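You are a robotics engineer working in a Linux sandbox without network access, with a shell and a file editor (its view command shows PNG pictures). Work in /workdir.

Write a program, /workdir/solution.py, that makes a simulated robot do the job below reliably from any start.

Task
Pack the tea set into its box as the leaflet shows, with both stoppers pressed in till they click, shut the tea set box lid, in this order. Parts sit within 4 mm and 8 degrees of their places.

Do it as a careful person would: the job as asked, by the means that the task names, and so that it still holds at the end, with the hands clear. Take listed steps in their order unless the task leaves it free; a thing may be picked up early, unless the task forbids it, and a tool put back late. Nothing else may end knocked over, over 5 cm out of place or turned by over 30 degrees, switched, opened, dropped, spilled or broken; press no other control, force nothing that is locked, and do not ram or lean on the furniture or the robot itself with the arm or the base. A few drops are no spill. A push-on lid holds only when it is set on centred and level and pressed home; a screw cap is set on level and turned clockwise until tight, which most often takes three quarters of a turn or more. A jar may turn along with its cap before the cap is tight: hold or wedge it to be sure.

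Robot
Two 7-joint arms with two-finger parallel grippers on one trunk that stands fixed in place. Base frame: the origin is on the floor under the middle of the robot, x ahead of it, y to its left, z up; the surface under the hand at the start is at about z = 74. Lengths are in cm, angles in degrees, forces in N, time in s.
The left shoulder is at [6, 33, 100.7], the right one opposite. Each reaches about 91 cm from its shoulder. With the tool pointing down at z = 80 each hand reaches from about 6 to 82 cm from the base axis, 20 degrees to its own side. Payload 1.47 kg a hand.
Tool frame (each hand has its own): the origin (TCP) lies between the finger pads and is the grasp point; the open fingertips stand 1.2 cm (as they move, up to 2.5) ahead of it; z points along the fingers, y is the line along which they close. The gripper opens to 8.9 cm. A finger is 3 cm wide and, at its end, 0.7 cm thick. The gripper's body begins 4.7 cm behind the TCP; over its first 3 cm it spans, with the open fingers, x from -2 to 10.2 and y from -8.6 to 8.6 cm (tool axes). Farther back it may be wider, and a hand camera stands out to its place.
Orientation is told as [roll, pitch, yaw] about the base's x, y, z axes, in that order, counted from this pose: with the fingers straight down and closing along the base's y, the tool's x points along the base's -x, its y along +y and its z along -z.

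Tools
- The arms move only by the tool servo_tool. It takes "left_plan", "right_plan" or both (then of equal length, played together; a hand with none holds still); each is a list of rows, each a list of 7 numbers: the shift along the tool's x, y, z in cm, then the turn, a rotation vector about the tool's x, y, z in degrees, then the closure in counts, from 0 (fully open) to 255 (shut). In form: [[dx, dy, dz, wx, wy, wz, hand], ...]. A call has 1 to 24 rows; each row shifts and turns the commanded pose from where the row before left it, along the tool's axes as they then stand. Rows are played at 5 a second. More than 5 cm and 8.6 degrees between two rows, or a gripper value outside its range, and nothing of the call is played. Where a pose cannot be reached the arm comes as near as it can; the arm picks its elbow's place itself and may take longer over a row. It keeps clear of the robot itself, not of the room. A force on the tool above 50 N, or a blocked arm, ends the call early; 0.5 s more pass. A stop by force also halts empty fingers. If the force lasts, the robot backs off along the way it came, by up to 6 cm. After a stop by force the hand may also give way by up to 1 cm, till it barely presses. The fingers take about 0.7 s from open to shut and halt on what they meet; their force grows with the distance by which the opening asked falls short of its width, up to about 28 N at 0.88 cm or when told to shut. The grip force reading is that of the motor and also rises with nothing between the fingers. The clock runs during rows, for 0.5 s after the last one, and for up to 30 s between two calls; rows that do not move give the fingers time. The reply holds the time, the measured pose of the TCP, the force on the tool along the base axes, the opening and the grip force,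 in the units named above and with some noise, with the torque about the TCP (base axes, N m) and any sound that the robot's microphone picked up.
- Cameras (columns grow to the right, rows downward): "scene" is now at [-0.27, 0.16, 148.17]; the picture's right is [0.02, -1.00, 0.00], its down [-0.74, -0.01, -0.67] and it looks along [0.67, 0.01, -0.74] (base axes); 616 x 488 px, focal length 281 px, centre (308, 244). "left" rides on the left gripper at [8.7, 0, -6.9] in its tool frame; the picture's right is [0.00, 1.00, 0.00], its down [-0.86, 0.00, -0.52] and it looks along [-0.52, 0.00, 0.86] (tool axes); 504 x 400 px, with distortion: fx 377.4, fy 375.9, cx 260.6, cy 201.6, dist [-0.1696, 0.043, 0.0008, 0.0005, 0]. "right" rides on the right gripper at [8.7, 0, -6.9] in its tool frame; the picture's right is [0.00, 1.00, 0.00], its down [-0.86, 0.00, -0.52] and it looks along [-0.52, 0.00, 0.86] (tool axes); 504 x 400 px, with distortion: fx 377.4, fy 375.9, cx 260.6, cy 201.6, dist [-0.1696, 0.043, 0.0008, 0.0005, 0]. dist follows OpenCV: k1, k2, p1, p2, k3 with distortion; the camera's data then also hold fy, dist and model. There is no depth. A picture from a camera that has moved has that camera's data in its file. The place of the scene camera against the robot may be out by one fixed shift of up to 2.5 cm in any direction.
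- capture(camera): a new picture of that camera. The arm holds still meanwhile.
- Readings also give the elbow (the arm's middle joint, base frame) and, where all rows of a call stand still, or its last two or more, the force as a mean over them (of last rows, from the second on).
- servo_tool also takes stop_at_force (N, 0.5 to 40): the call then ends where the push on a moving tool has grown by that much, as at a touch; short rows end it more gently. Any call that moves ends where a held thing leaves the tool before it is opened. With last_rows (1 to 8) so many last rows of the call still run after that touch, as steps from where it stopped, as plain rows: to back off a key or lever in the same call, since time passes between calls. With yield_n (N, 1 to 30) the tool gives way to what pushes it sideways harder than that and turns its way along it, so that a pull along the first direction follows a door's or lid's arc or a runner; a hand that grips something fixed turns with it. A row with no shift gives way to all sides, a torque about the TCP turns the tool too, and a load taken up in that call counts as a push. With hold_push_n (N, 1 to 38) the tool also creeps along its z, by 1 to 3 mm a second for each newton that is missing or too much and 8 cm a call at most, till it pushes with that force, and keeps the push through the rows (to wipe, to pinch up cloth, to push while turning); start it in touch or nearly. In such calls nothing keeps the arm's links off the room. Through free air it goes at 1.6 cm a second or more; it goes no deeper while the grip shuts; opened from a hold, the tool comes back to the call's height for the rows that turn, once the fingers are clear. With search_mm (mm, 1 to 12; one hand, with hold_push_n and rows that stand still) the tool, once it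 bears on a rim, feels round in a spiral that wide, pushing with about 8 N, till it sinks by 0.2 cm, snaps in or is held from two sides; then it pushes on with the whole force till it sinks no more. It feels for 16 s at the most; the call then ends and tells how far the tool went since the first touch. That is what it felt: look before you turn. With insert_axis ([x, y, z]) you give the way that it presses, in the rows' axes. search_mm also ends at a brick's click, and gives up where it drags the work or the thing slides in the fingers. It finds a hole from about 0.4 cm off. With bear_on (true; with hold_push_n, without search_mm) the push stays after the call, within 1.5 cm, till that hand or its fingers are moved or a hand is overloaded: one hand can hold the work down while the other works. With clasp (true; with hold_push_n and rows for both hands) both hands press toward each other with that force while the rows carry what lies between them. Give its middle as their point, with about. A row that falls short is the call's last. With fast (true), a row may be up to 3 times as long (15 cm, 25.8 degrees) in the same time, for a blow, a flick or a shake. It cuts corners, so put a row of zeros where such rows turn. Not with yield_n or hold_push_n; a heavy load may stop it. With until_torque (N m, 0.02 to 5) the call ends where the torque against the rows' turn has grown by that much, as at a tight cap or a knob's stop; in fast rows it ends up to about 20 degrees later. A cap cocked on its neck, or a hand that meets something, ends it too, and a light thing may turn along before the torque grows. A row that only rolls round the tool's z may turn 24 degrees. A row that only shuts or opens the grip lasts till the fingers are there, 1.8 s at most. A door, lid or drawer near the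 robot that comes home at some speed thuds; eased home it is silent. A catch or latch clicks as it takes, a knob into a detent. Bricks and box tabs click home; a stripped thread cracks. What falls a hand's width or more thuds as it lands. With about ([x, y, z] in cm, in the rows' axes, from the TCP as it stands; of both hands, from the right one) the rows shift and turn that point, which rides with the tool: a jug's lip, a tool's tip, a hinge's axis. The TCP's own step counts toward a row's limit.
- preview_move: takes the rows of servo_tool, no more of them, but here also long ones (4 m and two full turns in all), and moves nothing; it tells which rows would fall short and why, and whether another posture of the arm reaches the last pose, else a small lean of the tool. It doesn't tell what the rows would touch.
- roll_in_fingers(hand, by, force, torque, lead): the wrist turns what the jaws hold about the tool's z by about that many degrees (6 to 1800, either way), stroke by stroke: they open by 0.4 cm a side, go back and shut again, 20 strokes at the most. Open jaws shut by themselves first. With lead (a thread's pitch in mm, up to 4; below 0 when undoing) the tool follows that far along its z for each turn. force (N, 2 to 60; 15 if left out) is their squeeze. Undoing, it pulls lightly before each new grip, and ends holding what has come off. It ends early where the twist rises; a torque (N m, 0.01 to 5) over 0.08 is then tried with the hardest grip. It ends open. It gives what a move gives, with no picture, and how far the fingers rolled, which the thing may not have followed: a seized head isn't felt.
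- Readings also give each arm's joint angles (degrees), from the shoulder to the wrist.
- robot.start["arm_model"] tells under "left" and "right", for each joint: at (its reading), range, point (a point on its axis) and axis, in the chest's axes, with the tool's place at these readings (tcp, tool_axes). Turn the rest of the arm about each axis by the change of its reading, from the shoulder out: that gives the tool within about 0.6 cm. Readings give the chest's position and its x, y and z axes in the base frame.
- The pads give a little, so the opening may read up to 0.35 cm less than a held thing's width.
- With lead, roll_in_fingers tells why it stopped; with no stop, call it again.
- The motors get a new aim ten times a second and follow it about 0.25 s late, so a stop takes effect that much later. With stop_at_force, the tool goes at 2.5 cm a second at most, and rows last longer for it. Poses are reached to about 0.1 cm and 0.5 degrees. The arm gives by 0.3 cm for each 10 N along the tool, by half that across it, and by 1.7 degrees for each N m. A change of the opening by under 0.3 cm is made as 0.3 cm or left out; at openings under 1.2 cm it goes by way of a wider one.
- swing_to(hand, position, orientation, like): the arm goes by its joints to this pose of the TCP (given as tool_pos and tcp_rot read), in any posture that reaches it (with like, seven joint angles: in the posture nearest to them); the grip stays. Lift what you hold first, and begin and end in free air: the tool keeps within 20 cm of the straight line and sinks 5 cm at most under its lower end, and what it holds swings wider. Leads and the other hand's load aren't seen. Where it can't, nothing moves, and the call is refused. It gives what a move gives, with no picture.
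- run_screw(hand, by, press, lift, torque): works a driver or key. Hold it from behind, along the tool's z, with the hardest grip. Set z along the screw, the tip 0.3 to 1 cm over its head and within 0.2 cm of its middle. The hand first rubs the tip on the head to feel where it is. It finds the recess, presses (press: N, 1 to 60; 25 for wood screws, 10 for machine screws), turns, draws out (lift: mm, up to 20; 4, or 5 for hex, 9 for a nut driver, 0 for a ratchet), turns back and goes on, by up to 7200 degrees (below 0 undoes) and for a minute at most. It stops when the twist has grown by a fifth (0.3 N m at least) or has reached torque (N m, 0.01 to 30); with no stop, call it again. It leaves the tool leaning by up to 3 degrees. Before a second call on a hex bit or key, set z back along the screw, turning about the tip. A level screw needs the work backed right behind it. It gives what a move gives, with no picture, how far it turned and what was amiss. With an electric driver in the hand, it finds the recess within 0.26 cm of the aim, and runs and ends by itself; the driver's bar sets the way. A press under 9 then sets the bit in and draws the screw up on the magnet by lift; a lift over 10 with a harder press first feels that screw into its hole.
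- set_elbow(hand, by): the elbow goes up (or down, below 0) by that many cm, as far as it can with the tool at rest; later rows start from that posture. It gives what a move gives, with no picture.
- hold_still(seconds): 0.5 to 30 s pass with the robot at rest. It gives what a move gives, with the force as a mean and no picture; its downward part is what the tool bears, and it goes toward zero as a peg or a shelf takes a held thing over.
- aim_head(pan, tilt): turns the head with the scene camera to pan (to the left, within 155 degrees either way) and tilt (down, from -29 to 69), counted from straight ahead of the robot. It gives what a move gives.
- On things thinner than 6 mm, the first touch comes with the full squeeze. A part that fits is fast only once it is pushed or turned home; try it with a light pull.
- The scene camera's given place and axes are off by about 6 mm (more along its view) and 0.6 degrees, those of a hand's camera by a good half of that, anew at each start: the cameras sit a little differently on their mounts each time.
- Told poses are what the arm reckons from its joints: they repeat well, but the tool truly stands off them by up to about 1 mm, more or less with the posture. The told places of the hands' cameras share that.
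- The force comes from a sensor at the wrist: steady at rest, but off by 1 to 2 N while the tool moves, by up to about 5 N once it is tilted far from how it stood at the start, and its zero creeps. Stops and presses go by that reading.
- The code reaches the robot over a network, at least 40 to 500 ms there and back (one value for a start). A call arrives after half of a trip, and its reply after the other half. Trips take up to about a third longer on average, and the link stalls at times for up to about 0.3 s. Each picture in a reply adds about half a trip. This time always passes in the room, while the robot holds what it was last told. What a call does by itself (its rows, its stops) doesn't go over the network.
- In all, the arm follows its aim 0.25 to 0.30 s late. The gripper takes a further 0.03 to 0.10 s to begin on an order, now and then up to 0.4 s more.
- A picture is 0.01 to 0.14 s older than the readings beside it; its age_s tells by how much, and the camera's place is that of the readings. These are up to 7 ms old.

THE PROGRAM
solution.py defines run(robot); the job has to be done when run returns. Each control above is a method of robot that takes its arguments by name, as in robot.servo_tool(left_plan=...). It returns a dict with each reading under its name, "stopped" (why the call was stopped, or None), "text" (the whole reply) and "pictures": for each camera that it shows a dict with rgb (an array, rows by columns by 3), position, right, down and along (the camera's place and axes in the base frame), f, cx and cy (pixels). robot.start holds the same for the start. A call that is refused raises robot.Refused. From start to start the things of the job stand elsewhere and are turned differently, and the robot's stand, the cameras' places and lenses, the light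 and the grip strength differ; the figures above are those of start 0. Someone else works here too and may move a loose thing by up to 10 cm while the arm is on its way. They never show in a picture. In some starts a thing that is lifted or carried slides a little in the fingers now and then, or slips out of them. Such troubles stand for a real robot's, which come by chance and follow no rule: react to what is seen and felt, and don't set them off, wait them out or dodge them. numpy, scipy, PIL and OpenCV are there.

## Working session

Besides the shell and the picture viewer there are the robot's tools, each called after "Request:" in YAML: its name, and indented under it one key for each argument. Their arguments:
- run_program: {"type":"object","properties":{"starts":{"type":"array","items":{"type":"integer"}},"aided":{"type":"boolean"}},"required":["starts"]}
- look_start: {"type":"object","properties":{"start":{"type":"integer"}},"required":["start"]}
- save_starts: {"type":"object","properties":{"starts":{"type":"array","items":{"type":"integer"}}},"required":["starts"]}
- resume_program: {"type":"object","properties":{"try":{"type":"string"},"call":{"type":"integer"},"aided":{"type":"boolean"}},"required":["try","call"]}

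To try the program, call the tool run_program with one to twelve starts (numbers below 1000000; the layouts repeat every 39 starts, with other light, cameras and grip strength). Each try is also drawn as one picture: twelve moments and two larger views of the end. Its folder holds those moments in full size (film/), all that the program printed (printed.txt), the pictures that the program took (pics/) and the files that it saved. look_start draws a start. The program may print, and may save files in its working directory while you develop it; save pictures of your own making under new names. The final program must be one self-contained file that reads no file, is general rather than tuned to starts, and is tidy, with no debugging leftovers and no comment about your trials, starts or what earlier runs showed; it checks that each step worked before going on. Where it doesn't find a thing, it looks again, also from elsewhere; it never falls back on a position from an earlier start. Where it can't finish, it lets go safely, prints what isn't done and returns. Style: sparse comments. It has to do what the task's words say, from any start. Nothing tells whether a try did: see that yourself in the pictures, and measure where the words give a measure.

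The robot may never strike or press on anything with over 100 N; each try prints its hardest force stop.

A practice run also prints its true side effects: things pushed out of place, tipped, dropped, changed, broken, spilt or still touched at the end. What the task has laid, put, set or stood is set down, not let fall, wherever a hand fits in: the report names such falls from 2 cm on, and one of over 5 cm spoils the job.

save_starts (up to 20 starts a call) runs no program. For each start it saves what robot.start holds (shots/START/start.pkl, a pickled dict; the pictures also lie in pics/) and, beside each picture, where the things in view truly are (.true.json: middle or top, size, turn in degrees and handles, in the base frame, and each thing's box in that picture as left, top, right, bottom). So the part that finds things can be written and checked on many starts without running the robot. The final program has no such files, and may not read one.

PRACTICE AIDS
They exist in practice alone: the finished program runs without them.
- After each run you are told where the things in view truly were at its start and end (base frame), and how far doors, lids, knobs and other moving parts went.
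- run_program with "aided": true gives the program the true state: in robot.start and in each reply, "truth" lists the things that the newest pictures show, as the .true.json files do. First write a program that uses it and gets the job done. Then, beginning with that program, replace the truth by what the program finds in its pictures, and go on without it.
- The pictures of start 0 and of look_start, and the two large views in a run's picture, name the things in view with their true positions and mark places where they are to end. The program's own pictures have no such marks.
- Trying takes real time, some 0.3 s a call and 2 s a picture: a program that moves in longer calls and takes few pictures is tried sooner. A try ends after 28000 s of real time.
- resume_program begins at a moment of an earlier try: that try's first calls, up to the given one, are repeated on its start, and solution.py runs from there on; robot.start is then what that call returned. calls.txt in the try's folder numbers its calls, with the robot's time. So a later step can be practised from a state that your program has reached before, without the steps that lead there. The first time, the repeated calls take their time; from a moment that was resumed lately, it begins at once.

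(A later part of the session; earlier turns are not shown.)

```bash
cd /workdir; cat src/g_job.py | sed -n 420,740p
```

```text
        near = [part for part in self.world.loose()
                if part is not wanted and part.sure and self.seat_for(part) and wanted.crowded_from(part.at)]
        near.sort(key=lambda part: norm(part.at - wanted.at))
        return any(self.stage(part, self.seat_for(part), wanted) for part in near)

    def tow(self, part):
        """Pull and turn a scoop that cannot be gripped as it lies."""
        planner, world, arms = self.planner, self.world, self.free_arms()
        if not planner.towing(part, arms):
            return False
        world.note(self.close_up(part.at))
        for _ in range(4):
            part = next(iter(world.loose(SCOOP)), None)
            if not (plan := part and planner.taking_cost(part, arms) == np.inf and planner.towing(part, arms)):
                break
            arm, states = plan
            self.travel(arm, states[0], 0)
            on_top = arm.line(states[1], 0.4, stop_at_force=2)
            lift = arm.state[2] - states[1, 2] - 0.35 if on_top else 0
            if arm.follow(tool_frame(shifted(states[1:], UP * lift)), stop_at_force=12):
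                planner.setbacks.append((arm, states[1]))
            arm.line(shifted(arm.state, UP * 3))
            world.forget(part, 14)
            world.note(self.close_up(part.at))
        return True

    def set_down(self, arm, part, goal):
        arm.line(shifted(goal, UP * 1.5), 1.0)
        arm.line(goal, 0.25, stop_at_force=3)
        pose = arm.pose @ arm.load.pose
        if part.toppled:
            arm.let_go()
            return self.seek(arm, replace(part, pose=pose))
        part.pose = frame([*pose[:2, 3], TABLE], yaw_of(pose) if part.kind.period else 0)
        part.weight = part.turn_weight = 0
        part.trust = 1.0
        self.release(arm, part)
        self.world.note(self.look(arm))

    # The lid

    def sight_lid(self, arm):
        world, view = self.world, self.look(arm)
        self.refit_box(view)
        if self.planner.holds:
            world.angle = follow_lid(view, world.box, world.angle, 10)
        elif world.angle:
            angle = follow_lid(view, world.box, world.angle, 28)
            world.angle = world.rest = angle if angle < LID_OPEN - 6 else LID_OPEN

    def take_lid(self, move):
        arm, world, handle, move.shy = move.arm, self.world, move.handle, 0
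        self.travel(arm, backed_off(move.state(world.box, world.angle), HOVER), handle.gape)
        self.sight_lid(arm)
        if self.planner.holds and abs(world.angle - move.angles[0]) > 2:
            self.lead_lid(self.leading, move.angles[0])
            self.sight_lid(arm)
        state = move.state(world.box, world.angle)
        arm.align(backed_off(state, 2.5))
        move.idle = arm.read('wrist_force')
        if arm.line(state, 0.5, stop_at_force=3):
            move.shy = min(norm((arm.state - state)[:3]) + 0.2, 0.7)
            arm.line(move.state(world.box, world.angle), 0.5, stop_at_force=3)
        if norm((arm.state - state)[:3]) < 0.9:
            arm.grip(max(handle.width - 0.6, 0.1))
        self.check_lid(move, 'the fingers missed the lid')
        self.planner.holds[arm], self.leading = arm.balls(arm.posture), move

    def check_lid(self, move, reason, failed=False):
        if failed or abs(move.arm.read('opening') - move.handle.width) > 0.2:
            self.planner.setbacks.append((move.arm, move.arm.state))
            self.let_lid_go(move.arm)
            self.world.in_doubt = not self.planner.holds
            raise Mishap(reason)

    def let_lid_go(self, arm):
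        arm.grip(min(arm.opening + 2.2, OPEN))
        self.planner.holds.pop(arm, None)
        self.lowering = self.lowering if self.planner.holds else []
        arm.line(backed_off(arm.state, HOVER), 1.0)

    def lead_lid(self, move, end):
        """Turn the held lid to this angle. The box is light, so the hand yields to any pull in the lid's plane."""
        world, arm = self.world, move.arm

        def axes(angle):
            return lid_frame(world.box, angle)[:3, :3]

        give = (arm.state - move.state(world.box, world.angle))[:3] @ axes(world.angle)
        angles = np.linspace(world.angle, end, 2 + int(abs(end - world.angle) / 4))[1:]
        for stretch in np.array_split(angles, (len(angles) + 1) // 2):
            stopped = arm.follow(tool_frame([shifted(move.state(world.box, a), axes(a) @ give) for a in stretch]))
            world.angle = stretch[-1]
            self.check_lid(move, 'the lid got away from the hand', stopped)
            pull = (arm.read('wrist_force') - move.idle) @ axes(world.angle)
            give += np.clip(YIELDING * pull, -0.3, 0.3) * [1, 1, 0]
        self.planner.holds[arm] = arm.balls(arm.posture)

    def swing_lid(self, move):
        """Take the lid through the move; the hand keeps hold of it unless it ends open or shut."""
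        world, arm, end = self.world, move.arm, move.angles[-1]
        for other in set(self.arms) - {arm}:
            if other in self.planner.holds:
                self.let_lid_go(other)
            self.park(other)
        self.lead_lid(move, np.clip(end, 4, LID_OPEN - 2))
        if end == 0:
            aside = (arm.state - move.state(world.box, world.angle))[:3] * [1, 1, 0]
            arm.follow(tool_frame([shifted(move.state(world.box, a), aside) for a in np.linspace(3.6, -0.8, 16)]), stop_at_force=7)
            self.check_lid(move, 'something keeps the lid from shutting', arm.state[2] > move.state(world.box, 2.8)[2])
        world.angle = end
        if end in (0, LID_OPEN):
            self.let_lid_go(arm)
        if end == LID_OPEN:
            self.sight_lid(arm)

    def lower_lid(self, moves):
        for move in moves:
            self.take_lid(move)
            self.lowering.append(move)
            self.swing_lid(move)

    def raise_lid(self):
        """Play backward the moves that have lowered the lid."""
        while self.lowering:
            move = self.lowering[-1].reversed()
            if move.arm not in self.planner.holds:
                self.take_lid(move)
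            self.swing_lid(move)
            self.lowering = self.lowering[:-1]

    def seat_for(self, part):
        return next((seat for seat in self.world.empty_seats() if seat.kind is part.kind), None)

    def blocked(self, wanted):
        """This part, and those that the open lid keeps from being taken or would rest on."""
        planner, world = self.planner, self.world
        with planner.supposing(LID_OPEN, {}):
            return [part for part in world.loose() if part is wanted or (part.sure and self.seat_for(part) and (
                world.under_lid(part) or planner.taking_cost(part, self.arms) == np.inf))]

    def fetch_blocked(self, wanted=None):
        """While one hand holds the lid down, the other brings out what stands behind it."""
        tried = []
        for _ in range(len(self.blocked(wanted)) + 3):
            if parts := [part for part in self.blocked(wanted) if part not in tried]:
                tried.append(min(parts, key=lambda part: self.planner.taking_cost(part, self.free_arms())))
                self.attempt(self.stage, tried[-1], self.seat_for(tried[-1]))
                self.survey(lambda: not self.world.missing(), 0)

    def clear_behind_lid(self, wanted):
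        planner, blocked, options = self.planner, self.blocked(wanted), []
        for moves, angle, holds in planner.lowerings():
            with planner.supposing(angle, holds):
                arms = self.free_arms()
                if (planner.staging(wanted, arms, self.seat_for(wanted)) is not None
                        or planner.towing(wanted, arms) or planner.righting(wanted, arms)):
                    effort = sum(min(planner.taking_cost(part, arms), 5) for part in blocked)
                    options.append((effort + sum(move.cost + 2 for move in moves), moves))
        if options:
            self.lower_lid(min(options, key=lambda option: option[0])[1])
            self.fetch_blocked(wanted)
            self.raise_lid()
        return bool(options)

    def bring_lid_to(self, angle):
        self.raise_lid()
        if self.world.in_doubt:
            self.check_box()
        if bool(self.world.angle) != bool(angle):
            moves = self.planner.lid_moves(self.arms, 0)
            if not moves:
                raise Mishap('no grip on the lid')
            if angle:
                self.lowering = moves
                self.raise_lid()
            else:
                self.lower_lid(moves)
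            self.check_box()
            if bool(self.world.angle) != bool(angle):
                raise Mishap('the lid did not stay where it was led')

    # The whole

    def find(self, kind):
        """Loose parts of this kind; looks for them if none is known."""
        world = self.world

        def known():
            return any(part.sure for part in world.loose(kind))

        if not any(self.survey(known, passes) for passes in range(3)):
            lowest = {tuple(holds): moves for moves, _, holds in list(self.planner.lowerings())[::-1]}
            for moves in sorted(lowest.values(), key=len):
                if not known() and world.hidden_by_lid():
                    self.lower_lid(moves)
                    self.survey(known, 2)
                    self.fetch_blocked()
                    self.raise_lid()
        if not known() and not self.examine(kind, self.fell.get(kind, world.box[:3, 3])):
            world.seen[:] = 0
            self.survey(known)
        return [part for part in world.loose(kind) if part.sure] or world.loose(kind)

    def fill(self, seat):
        parts = self.find(seat.kind)
        if not parts:
            self.tries[seat] += 2
            raise Mishap(f'no {seat.kind.name} was found')
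        if inside := [part for part in parts if norm(part.at - self.world.seat_pose(seat)[:3, 3]) < 0.8 and not part.toppled]:
            self.resettings[seat] += 1
            if self.resettings[seat] > RESETTINGS:
                inside[0].seat = seat
                return
        parts = inside or [part for part in parts if not self.world.on_table(part.at)] or parts
        ways = {part: way for part in parts if (way := self.planner.way(part, self.world.seat_pose(seat), self.arms))}
        if ways:
            self.pack(min(ways, key=lambda part: ways[part].cost), seat)
        elif not any(self.stage(part, seat) or self.clear_behind_lid(part) or self.make_room(part) for part in parts):
            self.survey(lambda: False)
            raise Mishap(f'the {seat.kind.name} cannot be reached')

    def recover(self, arm):
        """Empty the hand: set its part back where it was taken, or look for one that has slipped out."""
        if arm.load is None:
            return
        part, way = self.origins[arm]
        if arm.holds_load():
            with suppress(Mishap):
                self.go(arm, shifted(way.take, UP * HOVER))
                return self.set_down(arm, part, way.take)
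        if arm.holds_load():
            arm.line(shifted(arm.state, UP * (way.take[2] - arm.state[2])), 0.5, stop_at_force=3)
            return self.release(arm, replace(part, pose=arm.pose @ arm.load.pose))
        lost, arm.load = replace(part, pose=arm.pose @ arm.load.pose), None
        self.seek(arm, lost)

    def seek(self, arm, lost):
        """See where and how a part has come to rest that was last known in this hand."""
        world, self.fell[lost.kind], self.recent, self.examined = self.world, lost.at, [], []
        world.forget(lost, 20)
        arm.line(shifted(arm.state, UP * 5))
        arm.sounds = ''
        self.close_up(np.array([*lost.at[:2], TABLE + FOAM]), 30)
        if not self.examine(lost.kind, lost.at) and (seat := self.seat_for(lost)) and seat.host:
            # On its host it is hard to tell from the host's neck, so the fingers will try there.
            if norm((world.seat_pose(seat)[:3, 3] - lost.at)[:2]) < 5:
                world.parts.append(Part(lost.kind, world.seat_pose(seat), {lost.kind: 1e3}, 1.0))

    def examine(self, kind, near):
        """Look from several sides at what could be a fallen part. Gives whether it was found."""
        world = self.world
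        points = np.reshape(world.strays(self.recent, kind), (-1, 3))
        for _ in range(4):
            for other, tried in self.examined:
                points = points[(norm(points - tried) > 3) | (other is not kind)]
            if not len(points):
                break
            sightings = (norm(points[:, None] - points) < 2.5).sum(1)
            point, views = points[(norm(points - near) / 12 - np.log(sightings)).argmin()], []
            self.examined.append((kind, point))
            with suppress(Mishap):
                for _ in range(3):
                    views.append(self.close_up(point + 2 * UP, 21, views))
            pose, match = world.fit_fallen(views, kind, point) if views else (None, 0)
            if match > 0.33:
                for place in (world.seat_pose(seat)[:3, 3] for seat in world.empty_seats() if seat.kind is kind):
                    if lean_of(pose) < 12 and norm((place - pose[:3, 3])[:2]) < 0.7:
                        pose = frame(place, yaw_of(pose))
                part = Part(kind, pose, {kind: 1e3}, 1.0)
                world.parts = [other for other in world.parts if other.seat or not within(other.at, [part])] + [part]
                world.note(views[0])
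                return True
        return False

    def attempt(self, step, *arguments):
        """Whether the step went through. If not, the hands are emptied."""
        try:
            step(*arguments)
        except Exception as mishap:
            print(f'Setback: {mishap}')
            for arm in self.arms:
                with suppress(Exception):
                    self.recover(arm)
            return False
        return True

    def work(self):
        world, tries = self.world, self.tries
        if not any(self.attempt(self.prepare) for _ in range(2)):
            return
        self.attempt(self.survey, lambda: not world.missing())
        for limit in (7, 12):
            while seat := next((seat for seat in world.empty_seats() if tries[seat] < limit and world.ready_for(seat)), None):
                tries[seat] += 1
                if self.attempt(self.bring_lid_to, LID_OPEN):
                    self.attempt(self.fill, seat)
        for _ in range(0 if world.empty_seats() else 5):
            self.attempt(self.bring_lid_to, 0)

    def finish(self):
        """Let go of everything, take the hands away and tell what is not done."""
        for arm in self.arms:
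            self.attempt(self.recover, arm)
        self.attempt(self.raise_lid)
        for arm in self.arms:
            if arm in self.planner.holds:
                self.attempt(self.let_lid_go, arm)
            self.attempt(self.park, arm)
        undone = [f'the {seat.kind.name} is not packed' for seat in self.world.empty_seats()]
        undone += [f'the {seat.kind.name} may not sit right' for seat, count in self.resettings.items() if count > RESETTINGS]
        undone += ['the lid is not shut'] * bool(self.world.angle or self.world.in_doubt)
        print('Not done: ' + '; '.join(undone) if undone else 'The tea set is packed and the lid is shut.')


def run(robot):
    packer = Packer(robot)
    try:
        packer.work()
    finally:
        packer.finish()
```

```bash
cd /workdir; sed -n 1,200p src/f_plan.py; sh dev/tr.sh 053_start179 396 410 260
```

```text
# ---------------------------------------------------------------- planning

LEANS = (0, 20, 70, 90)     # at which a toppled part is let go, the first that can be reached
TILTS = np.array([0, 12, 24, 36, 48, 60, -12.0])
TRUNK = np.array([(x, y, z, 8) for x, y in ((6, 33), (6, -33), (2, 0)) for z in (78, 88, 98)], float)


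def hand_balls(opening, load):
    """The hand with what it holds, and with the leeway that each of its pieces needs."""
    balls = np.r_[finger_balls(opening), BODY_BALLS]
    balls[:, 3] += np.clip(0.12 * (-1 - balls[:, 2]), 0, 1)
    return np.r_[balls, np.c_[apply(load.pose, load.kind.hull), np.full(len(load.kind.hull), 0.05)]] if load else balls


def grip_state(kind, pose, heading, tilt):
    """Tool states at which the pads bear on the part at the height of its contact."""
    s, c = np.abs(sin(tilt)) + 1e-6, cos(tilt)
    h = np.maximum(kind.contact - kind.tips, 1.2 * s)
    x = np.minimum(h / (2 * s) - 1.5, 0) * np.sign(tilt)
    z = tip_ahead(kind.width) - np.where(h < 3 * s, h / 2, h - 1.5 * s) / c
    states = np.c_[np.zeros((len(tilt), 3)), heading, tilt]
    R = tool_frame(states)
    return shifted(states, apply(pose, (0, 0, kind.contact)) - R[:, :3, 0] * x[:, None] - R[:, :3, 2] * z[:, None])


@dataclass
class Way:
    """How one arm takes a part and where it brings it."""
    cost: float
    arm: Arm
    take: np.ndarray
    put: np.ndarray
    short: float                # how far over its place the part has to be let go


@dataclass
class LidMove:
    """How one arm leads the lid from one angle to another."""
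    cost: float
    arm: Arm
    handle: Handle
    stance: np.ndarray          # heading against the box, and the handle's place across the pad
    angles: np.ndarray
    tilts: np.ndarray
    shy: float = 0              # by how much the fingers stay back, after they touched the lid
    idle: np.ndarray = None     # the force that the free hand reads

    def state(self, box, angle):
        order = np.argsort(self.angles)
        options = np.array([[*self.stance, np.interp(angle, self.angles[order], self.tilts[order])]])
        return self.arm.chain.unwound(backed_off(lid_pinch(box, angle, self.handle, options)[0], self.shy))

    def reversed(self):
        return replace(self, angles=self.angles[::-1], tilts=self.tilts[::-1])


def pinch(point, heading, width, options):
    """States that have the point just behind the fingertips, for options (turn, place across the pad, tilt)."""
    states = np.c_[np.zeros((len(options), 3)), heading + options[:, 0], options[:, 2]]
    R = tool_frame(states)
    return shifted(states, point - R[:, :3, 0] * options[:, 1:2] - R[:, :3, 2] * (tip_ahead(width) - 0.5))


def lid_pinch(box, angle, handle, options):
    return pinch(apply(lid_frame(box, angle), handle.point), yaw_of(box), handle.width, options)


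def upright_tilt(held):
    """The tool's tilt at which a part, given by its pose in the tool frame, stands upright."""
    return np.degrees(np.arctan2(held[0, 2], -held[2, 2]))


def lazy_path(length, passable, budget):
    """A short path from node 0 to node 1, for which only so many edges are tried."""
    length, known = length + 0.8, {}
    while len(known) < budget:
        before, path = dijkstra(length, indices=0, return_predecessors=True)[1], [1]
        while path[0] > 0:
            path.insert(0, int(before[path[0]]))
        if path[0] < 0:
            break
        for i, j in itertools.pairwise(path):
            if (i, j) not in known:
                known[i, j] = passable(i, j)
            if not known[i, j]:
                for node in (i, j):
                    longer = length[node] > 0.7 * length[i, j]
                    length[node, longer] += 0.05
                    length[longer, node] += 0.05
                length[i, j] = np.inf
                break
        else:
            return path
    return None


@contextmanager
def moved(part, pose):
    was, part.pose = part.pose, pose
    try:
        yield
    finally:
        part.pose = was


class Planner:
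    def __init__(self, world, arms):
        self.world, self.arms = world, arms
        self.parked = {arm: arm.balls(arm.posture_at(arm.home)) for arm in arms}
        self.holds = {}         # the arms that hold the lid, with the room they take up
        self.setbacks = []      # (arm, state) at which something went wrong
        self.random = np.random.default_rng(0)

    def robot_balls(self, arm):
        return np.vstack([TRUNK] + [taken for other, taken in {**self.parked, **self.holds}.items() if other is not arm])

    def hand_room(self, arm, poses, opening, load, ignore=None):
        balls = hand_balls(opening, load)
        return self.world.gaps(apply(poses, balls[:, :3]), balls[:, 3], self.robot_balls(arm), ignore)

    def link_room(self, arm, joints, lenience=0):
        other_arm = self.robot_balls(arm)[len(TRUNK):] - [0, 0, 0, lenience]
        return self.world.gaps(*arm.chain.balls(joints), other_arm) - 1

    def room(self, arm, states, opening, load=None, ignore=None, least=0.0):
        """The clearance at each state, negative where it collides or is out of reach."""
        gap = self.hand_room(arm, tool_frame(states), opening, load, ignore)
        free = np.flatnonzero(gap > least)
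        if len(free):
            joints, reached = arm.chain.solve(states[free])
            gap[free] = np.where(reached, np.minimum(gap[free], self.link_room(arm, joints)), -1)
        return gap

    def route(self, arm, goal):
        """Postures from where the arm is to the goal, with a free swing from each to the next."""
        ends = np.array([arm.state, arm.chain.unwound(goal)])
        stops = [arm.posture, arm.posture_at(ends[1])]

        def clearance(joints, poses):
            return np.minimum(self.hand_room(arm, poses, arm.opening, arm.load), self.link_room(arm, joints, 2.5))

        end_poses = np.array([stop[1] for stop in stops])
        slack, margin = clearance(np.array([stop[0] for stop in stops]), end_poses) - 0.15, 1.5

        def needed(poses):
            away = norm(((poses[:, None] - end_poses) * [4, 4, 4, 1]).reshape(len(poses), 2, 16))
            return np.minimum((slack + 0.15 * away).min(1), margin)

        def free(a, b):
            joints, poses = arm.chain.sweep(a, b)
            path = poses[:, :3, 3]
            return (norm(path - np.linspace(path[0], path[-1], len(path))).max() < 17
                    and path[:, 2].min() > min(path[0, 2], path[-1, 2]) - 4
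                    and (clearance(joints, poses) > needed(poses)).all())

        if free(*stops):
            return stops[1:]
        lid = cuboid(lid_frame(self.world.box, self.world.angle), (-HALF_X - 5, HALF_X + 5), (-9, 2 * HALF_Y + 4), (0, LID_DEPTH))
        for count, shyness, margin in ((150, 0.1, 1.5), (300, 0.03, 1.5), (0, 0, 1.2), (300, 0, 0.8), (500, 0, 0.8)):
            states = np.vstack([self.waypoints(ends, count, arm.load is not None), *arm.trail[-12:] * (arm.load is None)])
            states = states[self.room(arm, states, arm.opening, arm.load) > needed(tool_frame(states))]
            nodes = stops + list(zip(arm.chain.solve(states)[0], tool_frame(states)) if len(states) else ())
            joints, places = np.array([node[0] for node in nodes]), np.r_[ends, states][:, :3]
            length = np.abs(joints[:, None] - joints).max(2) + 0.02 * norm(places[:, None] - places)
            length += 20 * ~np.array([in_sight(place, places, [lid]) for place in places])
            # A load is carried low, where a slip does least harm.
            height = np.maximum(places[:, 2] - ends[0, 2] - 1, 0) * shyness * (arm.load is not None)
            if path := lazy_path(length * (1 + height[:, None] + height), lambda i, j: free(nodes[i], nodes[j]), 300 + count):
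                return [nodes[k] for k in path[1:]]
        raise Mishap('no free way for the hand')

    def waypoints(self, ends, count, level):
        share = self.random.random((count, 1))
        turned = np.clip(share + self.random.normal(0, 0.6, (count, 1)), 0, 1)
        nodes = ends[0] + np.c_[share, share, share, turned, turned] * (ends[1] - ends[0])
        noise = self.random.normal(size=(count, 5)) * self.random.choice([3, 8, 18], (count, 1))
        noise[:, 2] = np.abs(noise[:, 2]) * self.random.choice([0.2, 1.3], count)
        nodes += noise * [1, 1, 1, 2, 0 if level else 1]
        near = [move for end in ends for d in (1.5, 3, 5, 9, 15, 24, 34) for move in (shifted(end, UP * d), backed_off(end, d))]
        return np.r_[nodes[nodes[:, 0] > 24], near]

    def misgivings(self, arm, states):
        return 3 * sum(norm((states - state) * [1, 1, 1, 0.1, 0.15]) < 3.5 for other, state in self.setbacks if other is arm)

    def grips(self, arm, part, pose, may_drop):
        """For each heading and tilt: the tool state, its cost, and how far it has to stay above."""
        kind = part.kind
        options = grid(list(kind.askew), TILTS)
        states = arm.chain.unwound(grip_state(kind, pose, yaw_of(pose) + options[:, 0], options[:, 1]))
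        cost, short = np.repeat([*kind.askew.values()], len(TILTS)) + 0.0, np.zeros(len(states))
        for height in (HOVER, 2.5, 1.2, 0.9, 0.6, 0.3, 0):
            alive = np.flatnonzero(np.isfinite(cost) & (short == 0))
            if len(alive):
                lifted = shifted(states[alive], UP * height)
                gap = self.room(arm, lifted, part.gape, ignore=part)
                if height < 1:
                    gap = np.minimum(gap, self.hand_room(arm, tool_frame(lifted), kind.width, None, part))
                stop = (gap <= 0.08) & (height < 1) & may_drop
396 618 l travel>go>swing 0 [68.46 27.95 82.15] [-0.3 59.8 76.3] F [-0.6 1. -1.3] o 6.25 0.0 
397 PIC 79 left reach_for>look>look
 judge [('strainer', 0.35, 0.88, [-0.05, 0.21]), ('cup', 0.44, 1.0, [-0.03, -0.01])]
 ## reach_for ('cup', ([68.25, 27.3 , 74.]), -58, 'left', ([68.39, 27.89, 78.09, -103.42, 60.]), ([38.06, -6.09, 80.01, 45.95, 60.]), (0.0), ('true', [0.06, -0.1, 0.03], 'yaw', 0, 'tilt', 0, 'box', [-0.04, 0.11]))
398 619 l take>align>line 3 [68.36 27.92 81.13] [-0.2 59.8 76.5] F [-0.2 0.9 -0.7] o 6.25 0.0 
399 621 l pack>take>line 8 [68.41 27.97 78.11] [-0.1 59.8 76.5] F [-0.4 0.7 -0.9] o 6.25 0.1 
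400 623 l pack>take>grip 1 [68.41 27.97 78.12] [-0.1 59.8 76.5] F [-0.7 1. -0.8] o 4.93 27.2 
401 624 l pack>take>line 5 [68.39 27.91 82.11] [-0.1 59.8 76.5] F [-0.5 1. -1.2] o 4.93 27.2 
402 625 l carry>go>swing 0 [68.94 30.43 83.61] [-0.1 59.8 76.5] F [0.1 0.9 -0.8] o 4.93 27.6 
403 631 l carry>go>swing 24 [69.39 33.57 83.3] [20.3 12.4 123.1] F [-0.1 0.9 -1.5] o 4.93 27.4 
404 636 l carry>go>swing 24 [72.54 36.13 91.23] [-10.8 0.9 156.6] F [-0.2 0.7 -1.2] o 4.93 27.6 
405 642 l carry>go>swing 24 [75.03 31.23 103.7] [-25.5 33.5 175.6] F [-0.2 0.7 -1.1] o 4.93 27.4 
406 649 l carry>go>swing 21 [72.52 21.38 112.64] [0.3 59.8 -162.9] F [-0.3 0.8 -1.3] o 4.93 28.0 
407 655 l carry>go>swing 24 [68.54 17.5 101.72] [1.9 43.7 -158.6] F [0. 0.9 -0.7] o 4.93 27.8 STOP row 13 (left hand): the force on the tool changed by as much as was asked; the 
!! Setback: the left hand did not arrive: STOP row 13 (left hand): the force on the tool changed by as much as was asked; the commanded pose now lies on the row's line, as far along as the tool got
408 657 l _recover>recover>line 24 [68.62 17.54 101.67] [0.8 43.9 -159.3] F [0.2 0.6 -0.7] o 4.93 26.8 STOP row 2 (left hand): the force on the tool changed by as much as was asked; the c
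409 658 l release>let_go>grip 1 [68.62 17.53 101.67] [0.2 44. -159.8] F [0. 1. -0.8] o 6.27 0.0 heard: thud 
410 659 l release>let_go>line 5 [68.57 17.53 105.7] [-0.6 43.7 -160.4] F [-0.1 0.7 -1.1] o 6.27 0.1 
```

```bash
cd /workdir; grep -E "^(40[1-8]) " runs/053_start179/trace.txt | sed 's/.* J /J /' | cut -c1-200; sed -n 400,410p runs/053_start179/calls.txt | cut -c1-300; sed -n 200,375p src/f_plan.py
```

```text
J [ -15   66    3   53   48   95 -127] M [-0.18 -0.03  0.09] 
J [ -17   69    3   44   47  100 -125] M [-0.13  0.    0.  ] 
J [  2  55 -19  59  34  85 -78] M [-0.2   0.01  0.03] 
J [ 26  44 -39  74  18  64 -34] M [-0.08 -0.03 -0.01] 
J [ 57  38 -64  92  10  37   5] M [-0.03 -0.07 -0.08] 
J [ 84  36 -82 107  14  14  27] M [-0.03 -0.12 -0.15] 
J [ 85  36 -76 110  17  24  32] M [-0.1  -0.07 -0.14] stopped in row 13 (left hand): the force on the tool changed by as much as was asked; the 
J [ 85  36 -76 110  16  24  32] M [-0.05 -0.08 -0.09] stopped in row 2 (left hand): the force on the tool changed by as much as was asked; the c
400 622.6 s servo_tool
401 624.1 s servo_tool
402 625.2 s swing_to
403 630.7 s servo_tool
404 636.1 s servo_tool
405 642.4 s servo_tool
406 648.9 s servo_tool
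407 655.1 s servo_tool
408 656.6 s servo_tool
409 657.6 s servo_tool
410 659.3 s servo_tool
                stop = (gap <= 0.08) & (height < 1) & may_drop
                short[alive[stop]] = height + 0.3
                cost[alive] += np.where(stop | (gap > 0.08), -0.25 * np.clip(gap, 0, 1.5), np.inf)
        wrist = norm(backed_off(states, 24.7)[:, :3] - arm.chain.shoulder)
        twist = np.abs(states[:, 3] - arm.chain.azimuth(states))
        cost += (0.025 * np.abs(options[:, 1]) + 2 * short + 0.08 * np.maximum(wrist - 58, 0)
                 + 0.02 * np.maximum(twist - 130, 0))
        cost += np.inf if part.toppled or self.world.overhung(kind, pose) else self.misgivings(arm, states)
        shape = (-1, len(TILTS))
        return states.reshape(*shape, 5), cost.reshape(shape), short.reshape(shape)

    def way(self, part, target, arms):
        """The best way to bring the part to the target pose in one grip, or None."""
        kind, ways = part.kind, []
        askew = np.array(list(kind.askew))
        mismatch = np.where(wrap(askew[:, None] - askew, kind.period or 15) == 0, 0, np.inf)
        for arm in arms:
            takes, taking, shy = self.grips(arm, part, part.pose, not self.world.on_table(part.at))
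            if np.isfinite(taking).any():
                puts, putting, short = self.grips(arm, part, target, kind not in STOPPERS)
                if kind is SCOOP and self.world.in_box(target[:3, 3]):
                    putting[(short > 0) | (TILTS > 24)] = np.inf
                away = np.abs(takes - arm.state)
                taking += 0.002 * away[..., 3] + 0.3 * (away[..., 3:].max(-1) > 8) + 0.4 * (norm(arm.state - arm.home) < 5)
                cost = taking[:, None] + putting + mismatch[..., None] + 0.003 * np.abs(takes[:, None, :, 3] - puts[..., 3])
                a, b, t = np.unravel_index(cost.argmin(), cost.shape)
                if np.isfinite(cost[a, b, t]):
                    take, put = shifted(takes[a, t], UP * shy[a, t]), shifted(puts[b, t], UP * shy[a, t])
                    ways.append(Way(cost[a, b, t], arm, take, put, max(short[b, t] - shy[a, t], 0)))
        return min(ways, key=lambda way: way.cost, default=None)

    def taking_cost(self, part, arms):
        return min(self.grips(arm, part, part.pose, False)[1].min() for arm in arms)

    def staging(self, part, arms, seat, shunned=None):
        """A place on the table to which these arms can bring the part, and from which it can be packed."""
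        world = self.world
        takers = [arm for arm in arms if self.taking_cost(part, [arm]) < np.inf]
        spots = [spot for spot in world.free_spots(part) if takers and not (shunned and shunned.crowded_from(spot))]
        for spot, turn in itertools.product(spots, range(0, part.kind.period or 1, 45)):
            target = frame(spot, yaw_of(world.box) + turn)
            if all(norm(state[:2] - spot[:2]) > 4 for _, state in self.setbacks) and self.way(part, target, takers):
                with self.supposing(LID_OPEN, {}), moved(part, target):
                    if self.way(part, world.seat_pose(seat), self.arms):
                        return target
        return None

    def righting(self, part, arms):
        """The best way to set a toppled part on its foot or else to lay it within reach, or None."""
        kind, axis = part.kind, part.pose[:3, 2]
        options = grid(range(0, 360, 180 if norm(axis[:2]) > 0.15 else 30), (-0.9, 0, 0.9), np.arange(-42, 70, 6))
        grips = pinch(apply(part.pose, UP * kind.belly), bearing(axis), part.width, options)
        places = np.array([(*spot, heading) for spot in self.world.free_spots(part) for heading in range(0, 360, 30)])

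        def costs(arm, states, slack):
            gap = np.minimum(*(self.room(arm, shifted(states, UP * h), part.gape, ignore=part) for h in (slack, HOVER)))
            return np.where(gap > 0.1, self.misgivings(arm, states) - np.minimum(gap, 1), np.inf)

        for lean in LEANS if len(places) and part.toppled else ():
            ways = []
            for arm in arms:
                takes = arm.chain.unwound(grips)
                for take, taking in zip(takes, costs(arm, takes, 0) + np.abs(options[:, 1]) + 0.02 * np.abs(takes[:, 4] - 12)):
                    held = inverse(tool_frame(take)) @ part.pose
                    tilt = upright_tilt(held) - np.copysign(lean, upright_tilt(held))
                    if taking < np.inf and -44 < tilt < 70 and taking < 1 + min((way.cost for way in ways), default=9):
                        puts = np.c_[0 * places[:, :3], places[:, 3], np.full(len(places), tilt)]
                        poses = tool_frame(puts) @ held
                        body = apply(poses, kind.body[::4])
                        puts = arm.chain.unwound(shifted(puts, places[:, :3] - np.c_[body.mean(1)[:, :2], body[..., 2].min(1)]))
                        outward = (poses[:, :2, 2] * (places[:, :2] - arm.chain.shoulder[:2])).sum(1)
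                        cost = (taking + costs(arm, puts, 0.6) + 0.02 * abs(tilt - 12) + 0.05 * outward
                                + norm((puts - take)[:, :4] * [0.04, 0.04, 0, 0.008]) + np.linspace(0, 1.5, len(places)))
                        ways += [Way(cost.min(), arm, take, puts[cost.argmin()], 0)] * bool(cost.min() < np.inf)
            if ways:
                return min(ways, key=lambda way: way.cost)
        return None

    def towing(self, part, arms):
        """For a scoop that lies across the reach: an arm, and the states in which its shut fingers tow it.

        They hook one end round, or, where they cannot get behind it, stroke it nearer by its top.
        """
        def unhindered(poses):
            middle = apply(poses, grid(np.linspace(-4.5, 4.5, 5), [0], [2.5]))
            return poses[np.minimum.accumulate(self.world.gaps(middle, np.full(5, 1.2), TRUNK, part)) > 0]

        if part.kind is not SCOOP or self.world.overhung(SCOOP, part.pose):
            return None
        options = []
        for end, arm in itertools.product((1, -1), arms):
            far = np.sign(part.pose[:3, 1] @ (part.at - arm.chain.shoulder))
            poses, costs = unhindered(np.array([part.pose @ frame((-5 * end, 0, 0), -far * end * a) @ frame((5 * end, 0, 0))
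                                                for a in range(0, 56, 5)])), []
            for pose in poses:
                with moved(part, pose):
                    costs.append(min(self.taking_cost(part, [arm]), 5))
            paths = [(np.mean(costs[last - 2:last + 2]) + 0.1 * last, apply(poses[:last + 1], [(4 * end, 2 * far, 1.5)])[:, 0], 1.15)
                     for last in range(3, len(poses)) if costs[last] < 5]
            if len(unhindered(part.pose[None] @ frame((0, -2.2 * far, 0)))):
                paths.append((9, apply(part.pose, [(4 * end, (0.8 - d) * far, 1.5) for d in range(5)]), 0.7))
            for cost, path, dip in paths:
                if (states := self.towing_states(part, arm, path, dip)) is not None:
                    options.append((cost + self.misgivings(arm, states[1]), arm, states))
        return min(options, key=lambda option: option[0])[1:] if options else None

    def towing_states(self, part, arm, path, dip):
        """States that lower the near face of the shut fingers onto the path and lead it along, or None."""
        tilts, path = np.arange(14, 53, 2), np.r_[path[:1] + UP * HOVER, path]
        face = np.c_[0 * tilts - 1.5, 0 * tilts, tip_ahead(0) - dip / cos(tilts)]
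        for swivel in (0, 20, -20, 40, -40):
            states = np.c_[np.zeros((len(tilts), 3)), 0 * tilts + bearing(part.at - arm.chain.shoulder) + swivel, tilts]
            states = np.array([shifted(states, point - apply(tool_frame(states), face[:, None])[:, 0]) for point in path])
            free = self.room(arm, states.reshape(-1, 5), 0, ignore=part).reshape(len(path), -1) > 0.1
            choice = np.where(free, np.abs(tilts - 34), np.inf).argmin(1)
            if free.any(1).all() and np.abs(np.diff(tilts[choice])).max() < 7:
                return states[np.arange(len(path)), choice]
        return None

    @contextmanager
    def supposing(self, angle, holds):
        before = self.world.angle, self.holds
        self.world.angle, self.holds = angle, holds
        try:
            yield
        finally:
            self.world.angle, self.holds = before

    def lid_move(self, arm, handle, start, end, holds):
        """The best way to lead the lid down by this handle, or None; at the start other arms may hold it."""
        tilts, angles = np.arange(-20, 91, 4), np.linspace(start, end, min(10, 1 + (start - end) // 4))
        options = grid((90,) if handle.follows else (90, -90), handle.places, tilts)
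        change = np.abs(tilts[:, None] - tilts - 4 * handle.follows)
        history, costs = [], options[:, 1].reshape(-1, len(tilts))**4 + 15 / handle.point[1]
        for angle in angles:
            states = arm.chain.unwound(lid_pinch(self.world.box, angle, handle, options))
            with self.supposing(angle, holds if angle == start else {}):
                gap = self.room(arm, states, handle.gape)
                if angle in (start, end):
                    gap[self.room(arm, backed_off(states, HOVER), handle.gape) < 0.1] = -1
            reach = np.maximum(norm(backed_off(states, 24.7)[:, :3] - arm.chain.shoulder) - 58, 0)
            here = 0.015 * reach + 1.5 * np.maximum(0.5 - gap, 0) + self.misgivings(arm, states)
            here = np.where(gap > 0.12, here, np.inf).reshape(costs.shape)
            total = costs[:, None, :] + np.where(change < 13, (0.02 if handle.follows else 0.003) * change**2, np.inf)
            history.append(total.argmin(2))
            costs = total.min(2) + here
            if not np.isfinite(costs).any():
                return None
        row, column = np.unravel_index(costs.argmin(), costs.shape)
        columns = [column]
        for choice in history[:0:-1]:
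            columns.insert(0, choice[row, columns[0]])
        return LidMove(costs.min(), arm, handle, options[row * len(tilts), :2], angles, tilts[columns])

    def taken_up(self, move):
        """The room that the arm takes up at the end of its move."""
        return {move.arm: move.arm.balls(move.arm.posture_at(move.state(self.world.box, move.angles[-1])))}

    def lid_moves(self, arms, end):
        """Moves after which one of these arms has the lid at this angle by its tab.

        Where the tab of the open lid is too far off, the other arm first brings it nearer by the lid's side.
        """
        plans = [[move] for arm in arms if (move := self.lid_move(arm, TAB, LID_OPEN, end, {}))]
        for (helper, arm), side, angle in itertools.product(itertools.permutations(self.arms), LID_SIDES, (92, 84, 68, 60)):
            if arm in arms and all(len(plan) > 1 for plan in plans):
                first = self.lid_move(helper, side, LID_OPEN, angle, {})
                if second := first and self.lid_move(arm, TAB, angle, end, self.taken_up(first)):
                    plans.append([first, second])
        return min(plans, key=lambda plan: sum(move.cost for move in plan), default=[])

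    def lowerings(self):
        """Ways to get the lid out of the way: its moves, the angle, and the arm that holds it there."""
        for arm, angle in itertools.product(self.arms, (20, 45)):
            if moves := self.lid_moves([arm], angle):
                yield moves, angle, self.taken_up(moves[-1])
```

```bash
cd /workdir; cat dev/resume.py; cat dev/mock.py; for r in runs/05[0-3]_* runs/04[4-8]_*; do n=$(grep -E "go>swing [1-9]" $r/trace.txt | wc -l); [ $n -gt 0 ] && echo $r $n; done
```

```text
# resume.py RUN CALL [BODY.py]: solution.py that takes up the state of that moment
from replay import *
import sys,base64,zlib
run_,call=sys.argv[1],int(sys.argv[2]);pk,P=state_at(run_,call);w=pk.world
s=int(run_.split('start')[1]);st=pickle.load(open(f'/workdir/shots/{s%39}/start.pkl','rb'))
last={h:[p for p in P if p['side']==h and (p['n']<=call or 'calibrate' not in p['who'])][-1] for h in SIDES}
last={h:([p for p in P if p['side']==h and p['eye'].any()] or [last[h]])[0] for h in SIDES}
p=[q for q in P if q['n']<=call][-1]
sc=next(q for q in (pics(os.environ['BASE']) if 'BASE' in os.environ else P) if q['side']=='scene');b=find_box(View(sc['pic'],np.median(View(sc['pic']).tone[...,:2],(0,1))))[0]
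D=dict(model=st['arm_model'],world={k:getattr(w,k) for k in 'box angle standing room front left leaflet seen bare clutter'.split()},parts=p['parts'],
  arms={h:(last[h]['eye'],last[h]['balance']) for h in SIDES},head=P[min(11,len(P)-1)]['box'][:3,3]-b[:3,3])
text='''
import pickle, base64, zlib
_D = pickle.loads(zlib.decompress(base64.b64decode(%r)))
def _restore(pk):
    K = {k.name: k for k in KINDS}
    pk.world.__dict__.update(_D['world']); pk.head_error = _D['head']
    pk.world.parts = [Part(K[k], T, {K[k]: 100}, 1.0, 10, 1, None if i is None else SEATS[i]) for k, T, i in _D['parts']]
    for a in pk.arms:
        a.eye, a.balance = _D['arms'][a.side]; a.wide_view = a.look(); a.opening = OPEN if a.read('opening') > 8.7 else float(a.read('opening'))
    pk.arms[0].wide_view.covered[:] = pk.arms[1].wide_view.covered[:] = _open_cover(pk.arms[0])
def _open_cover(a):
    v = a.wide_view.but(covered=0 * a.wide_view.covered); b = finger_balls(OPEN); v.cover_balls(apply(a.pose, b[:, :3]), b[:, 3] + 0.15); return v.covered
Packer.prepare = _restore
_run1 = run
def run(robot):
    robot.start.setdefault('arm_model', _D['model'])
    %s
'''%(base64.b64encode(zlib.compress(pickle.dumps(D))),'_run1(robot)' if len(sys.argv)<4 else 'pk = Packer(robot); pk.prepare(); body(pk, pk.world, robot)')
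open('/workdir/solution.py','w').write(SRC+text+(open(sys.argv[3]).read() if len(sys.argv)>3 else '')+open('trace.py').read())
# kinematic stand-in for the robot, with perfect sight: runs the job's logic on the 39 layouts
from load import *
import sol_all as S
from data import parts,STARTS,survey
import pickle,sys,time,traceback,collections
from multiprocessing import Pool
cv2.setNumThreads(1)
NAME={'pet':'tea pet','rest':'lid rest'};K={k.name:k for k in KINDS}
class Robot:
    class Refused(Exception): pass
    def __init__(s,n):
        s.start=pickle.load(open(f'/workdir/shots/{n}/start.pkl','rb'));s.r={k:v for k,v in s.start.items() if k!='pictures'};s.calls=s.pics=0;s.n=n
        box,P=parts(n);s.box=frame([*box['centre'][:2],74],box['yaw'])
        s.parts=[[K[NAME.get(k,k)],frame([*t['centre'][:2],74],t['yaw'] if K[NAME.get(k,k)].period else 0)] for k,t in P]
        for k in (Counter(q.kind for q in SEATS)-Counter(q[0] for q in s.parts)).elements():
            free=[c for c in grid(np.arange(36,60,2),np.arange(-44,44,2),[74]) if all(norm(c-q[1][:3,3])>9 for q in s.parts) and (np.abs(apply(inverse(s.box),c))[:2]>[24,17]).any()]
            s.parts.append([k,frame(min(free,key=lambda c:norm(c-s.box[:3,3])))])
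        s.held={};s.log=[]
    def put(s,h,T,q=None):
        a=s.arms[h];s.r=dict(s.r,stopped=None,text='heard: snap');s.calls+=1
        s.r[h+'_tool_pos']=T[:3,3];s.r[h+'_tcp_rot']=Rotation.from_matrix(T[:3,:3]@DOWN).as_euler('xyz',degrees=True);a.reading=s.r
        if q is None:
            q,ok=a.chain.solve(a.state[None]);q=np.degrees(q[0])
            if not ok[0]: s.log.append('unreached %s'%a.state.round())
        s.r[h+'_joint angles']=q
        if h in s.held: s.held[h][0][1]=T@s.held[h][1]
        return s.r
    def swing_to(s,hand,position,orientation,like):
        T=frame(position);T[:3,:3]=Rotation.from_euler('xyz',orientation,degrees=True).as_matrix()@DOWN;return s.put(hand,T,like)
    def servo_tool(s,left_plan=None,right_plan=None,**k):
        h='left' if left_plan else 'right';T=s.arms[h].pose
        for row in left_plan or right_plan: T=T@frame(row[:3],row[3:6])
        o=8.88*(1-row[6]/255);was=s.r[h+'_opening'];s.r=dict(s.r)
        if h in s.held and o>was: s.held.pop(h)
        if h not in s.held and o<was:
            q=min(s.parts,key=lambda q:norm(apply(q[1],(0,0,q[0].contact))-apply(T,(0,0,1.5))))
            if norm(apply(q[1],(0,0,q[0].contact))-apply(T,(0,0,1.5)))<2.5 and o<q[0].width: s.held[h]=(q,inverse(T)@q[1])
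            elif h in s.lid(): o=max(o,s.lid()[h])
        s.r[h+'_opening']=s.held[h][0][0].width if h in s.held else o
        return s.put(h,T)
    def lid(s): return {h:3.2 if abs(apply(inverse(s.box),a.pose[:3,3])[0])<3 else 0.4 for h,a in s.arms.items() if abs(abs(wrap(a.state[3]-yaw_of(s.box)))-90)<3 and not a.load and a.opening<3 and a.state[2]>77}
    def capture(s,camera):
        s.pics+=1;T=s.arms[camera].pose@CAMERA;p=dict(s.start['pictures'][camera],position=T[:3,3],right=T[:3,0],down=T[:3,1],along=T[:3,2]);return dict(pictures={camera:p})
def prepare(p):
    R=p.robot;w=p.world;n=R.n;R.arms={a.side:a for a in p.arms}
    for a in p.arms[::-1]: a.swing(a.posture_at(a.home));a.wide_view=a.look()
    v=View(R.start['pictures']['scene'] if n not in STARTS else [o for o in survey(n)[0] if o[1]=='scene'][0][3]);B,_,_=find_box(v)
    w.box=R.box;v.pose[:2,3]+=w.box[:2,3]-B[:2,3];w.furnish(v)
    if n not in STARTS and not -50<w.leaflet[1,3]-w.box[1,3]<-32:
        f=S.find_leaflet;S.find_leaflet=lambda *a:frame((w.front+58,w.box[1,3]-43,74),-90);w.furnish(v);S.find_leaflet=f
    w.R=R;w.bare[:]=True;S.WORLD=w
def note(w,view):
    w.seen+=w.in_view(view,w.cells)
    for k,T in w.R.parts:
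        if abs(T[2,3]-74)<.7 and w.in_view(view,T[None,:3,3])[0] and all(norm(q.at-T[:3,3])>2 for q in w.parts): w.parts.append(Part(k,frame([*T[:2,3],74],yaw_of(T)),trust=1))
Packer.prepare=prepare;World.note=note
exec(open('/workdir/dev/stubs.py').read())
def one(n):
    R=Robot(n);t0=time.process_time();S.print=lambda *a:R.log.append('!%d '%R.calls+' '.join(map(str,a)))
    if 'Packer0' not in globals():
        globals()['Packer0']=1
        for nm,tag in(('stage','S'),('take_lid','L')):
            def mk(f,tag):
                def g(p,*a,**k): p.robot.log.append(tag+(':'+a[0].kind.name if tag=='S' else a[0].arm.side[0]+'%d'%a[0].angles[-1]));return f(p,*a,**k)
                return g
            setattr(Packer,nm,mk(getattr(Packer,nm),tag))
    S.print=lambda *a:(R.log.append("!%d "%R.calls+" ".join(map(str,a))),sum(l[0]=="!" for l in R.log)>3 and 1/0)
    try: S.run(R)
    except Exception: R.log.append(traceback.format_exc()[-300:] if "ZeroDiv" not in traceback.format_exc() else "ABORT")
    w=S.WORLD;left=[q.kind.name for q in SEATS if not any(k is q.kind and norm((T-w.seat_pose(q))[:3,3])<1 for k,T in R.parts)]
    log=[k+('x%d'%c if c>1 else '') for k,c in collections.Counter(R.log).items()]
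    return '%d calls %d pics %d cpu %.0f lid %d %s %s'%(n,R.calls,R.pics,time.process_time()-t0,w.angle,'LEFT %s'%left if left else '',' | '.join(log)[:700])
if __name__=='__main__':
    with Pool(2) as pool:
        for r in pool.imap(one,list(map(int,sys.argv[1:])) or range(39)): print(r,flush=True)
runs/050_start148 4
runs/050_start149 2
runs/051_start163 6
runs/052_start165 2
runs/052_start171 5
runs/053_start172 2
runs/053_start173 2
runs/053_start174 2
runs/053_start176 5
runs/053_start179 9
runs/045_start54 2
runs/047_start5 2
runs/047_start7 7
runs/047_start8 4
runs/048_start137 7
runs/048_start140 5
runs/048_start141 2
```

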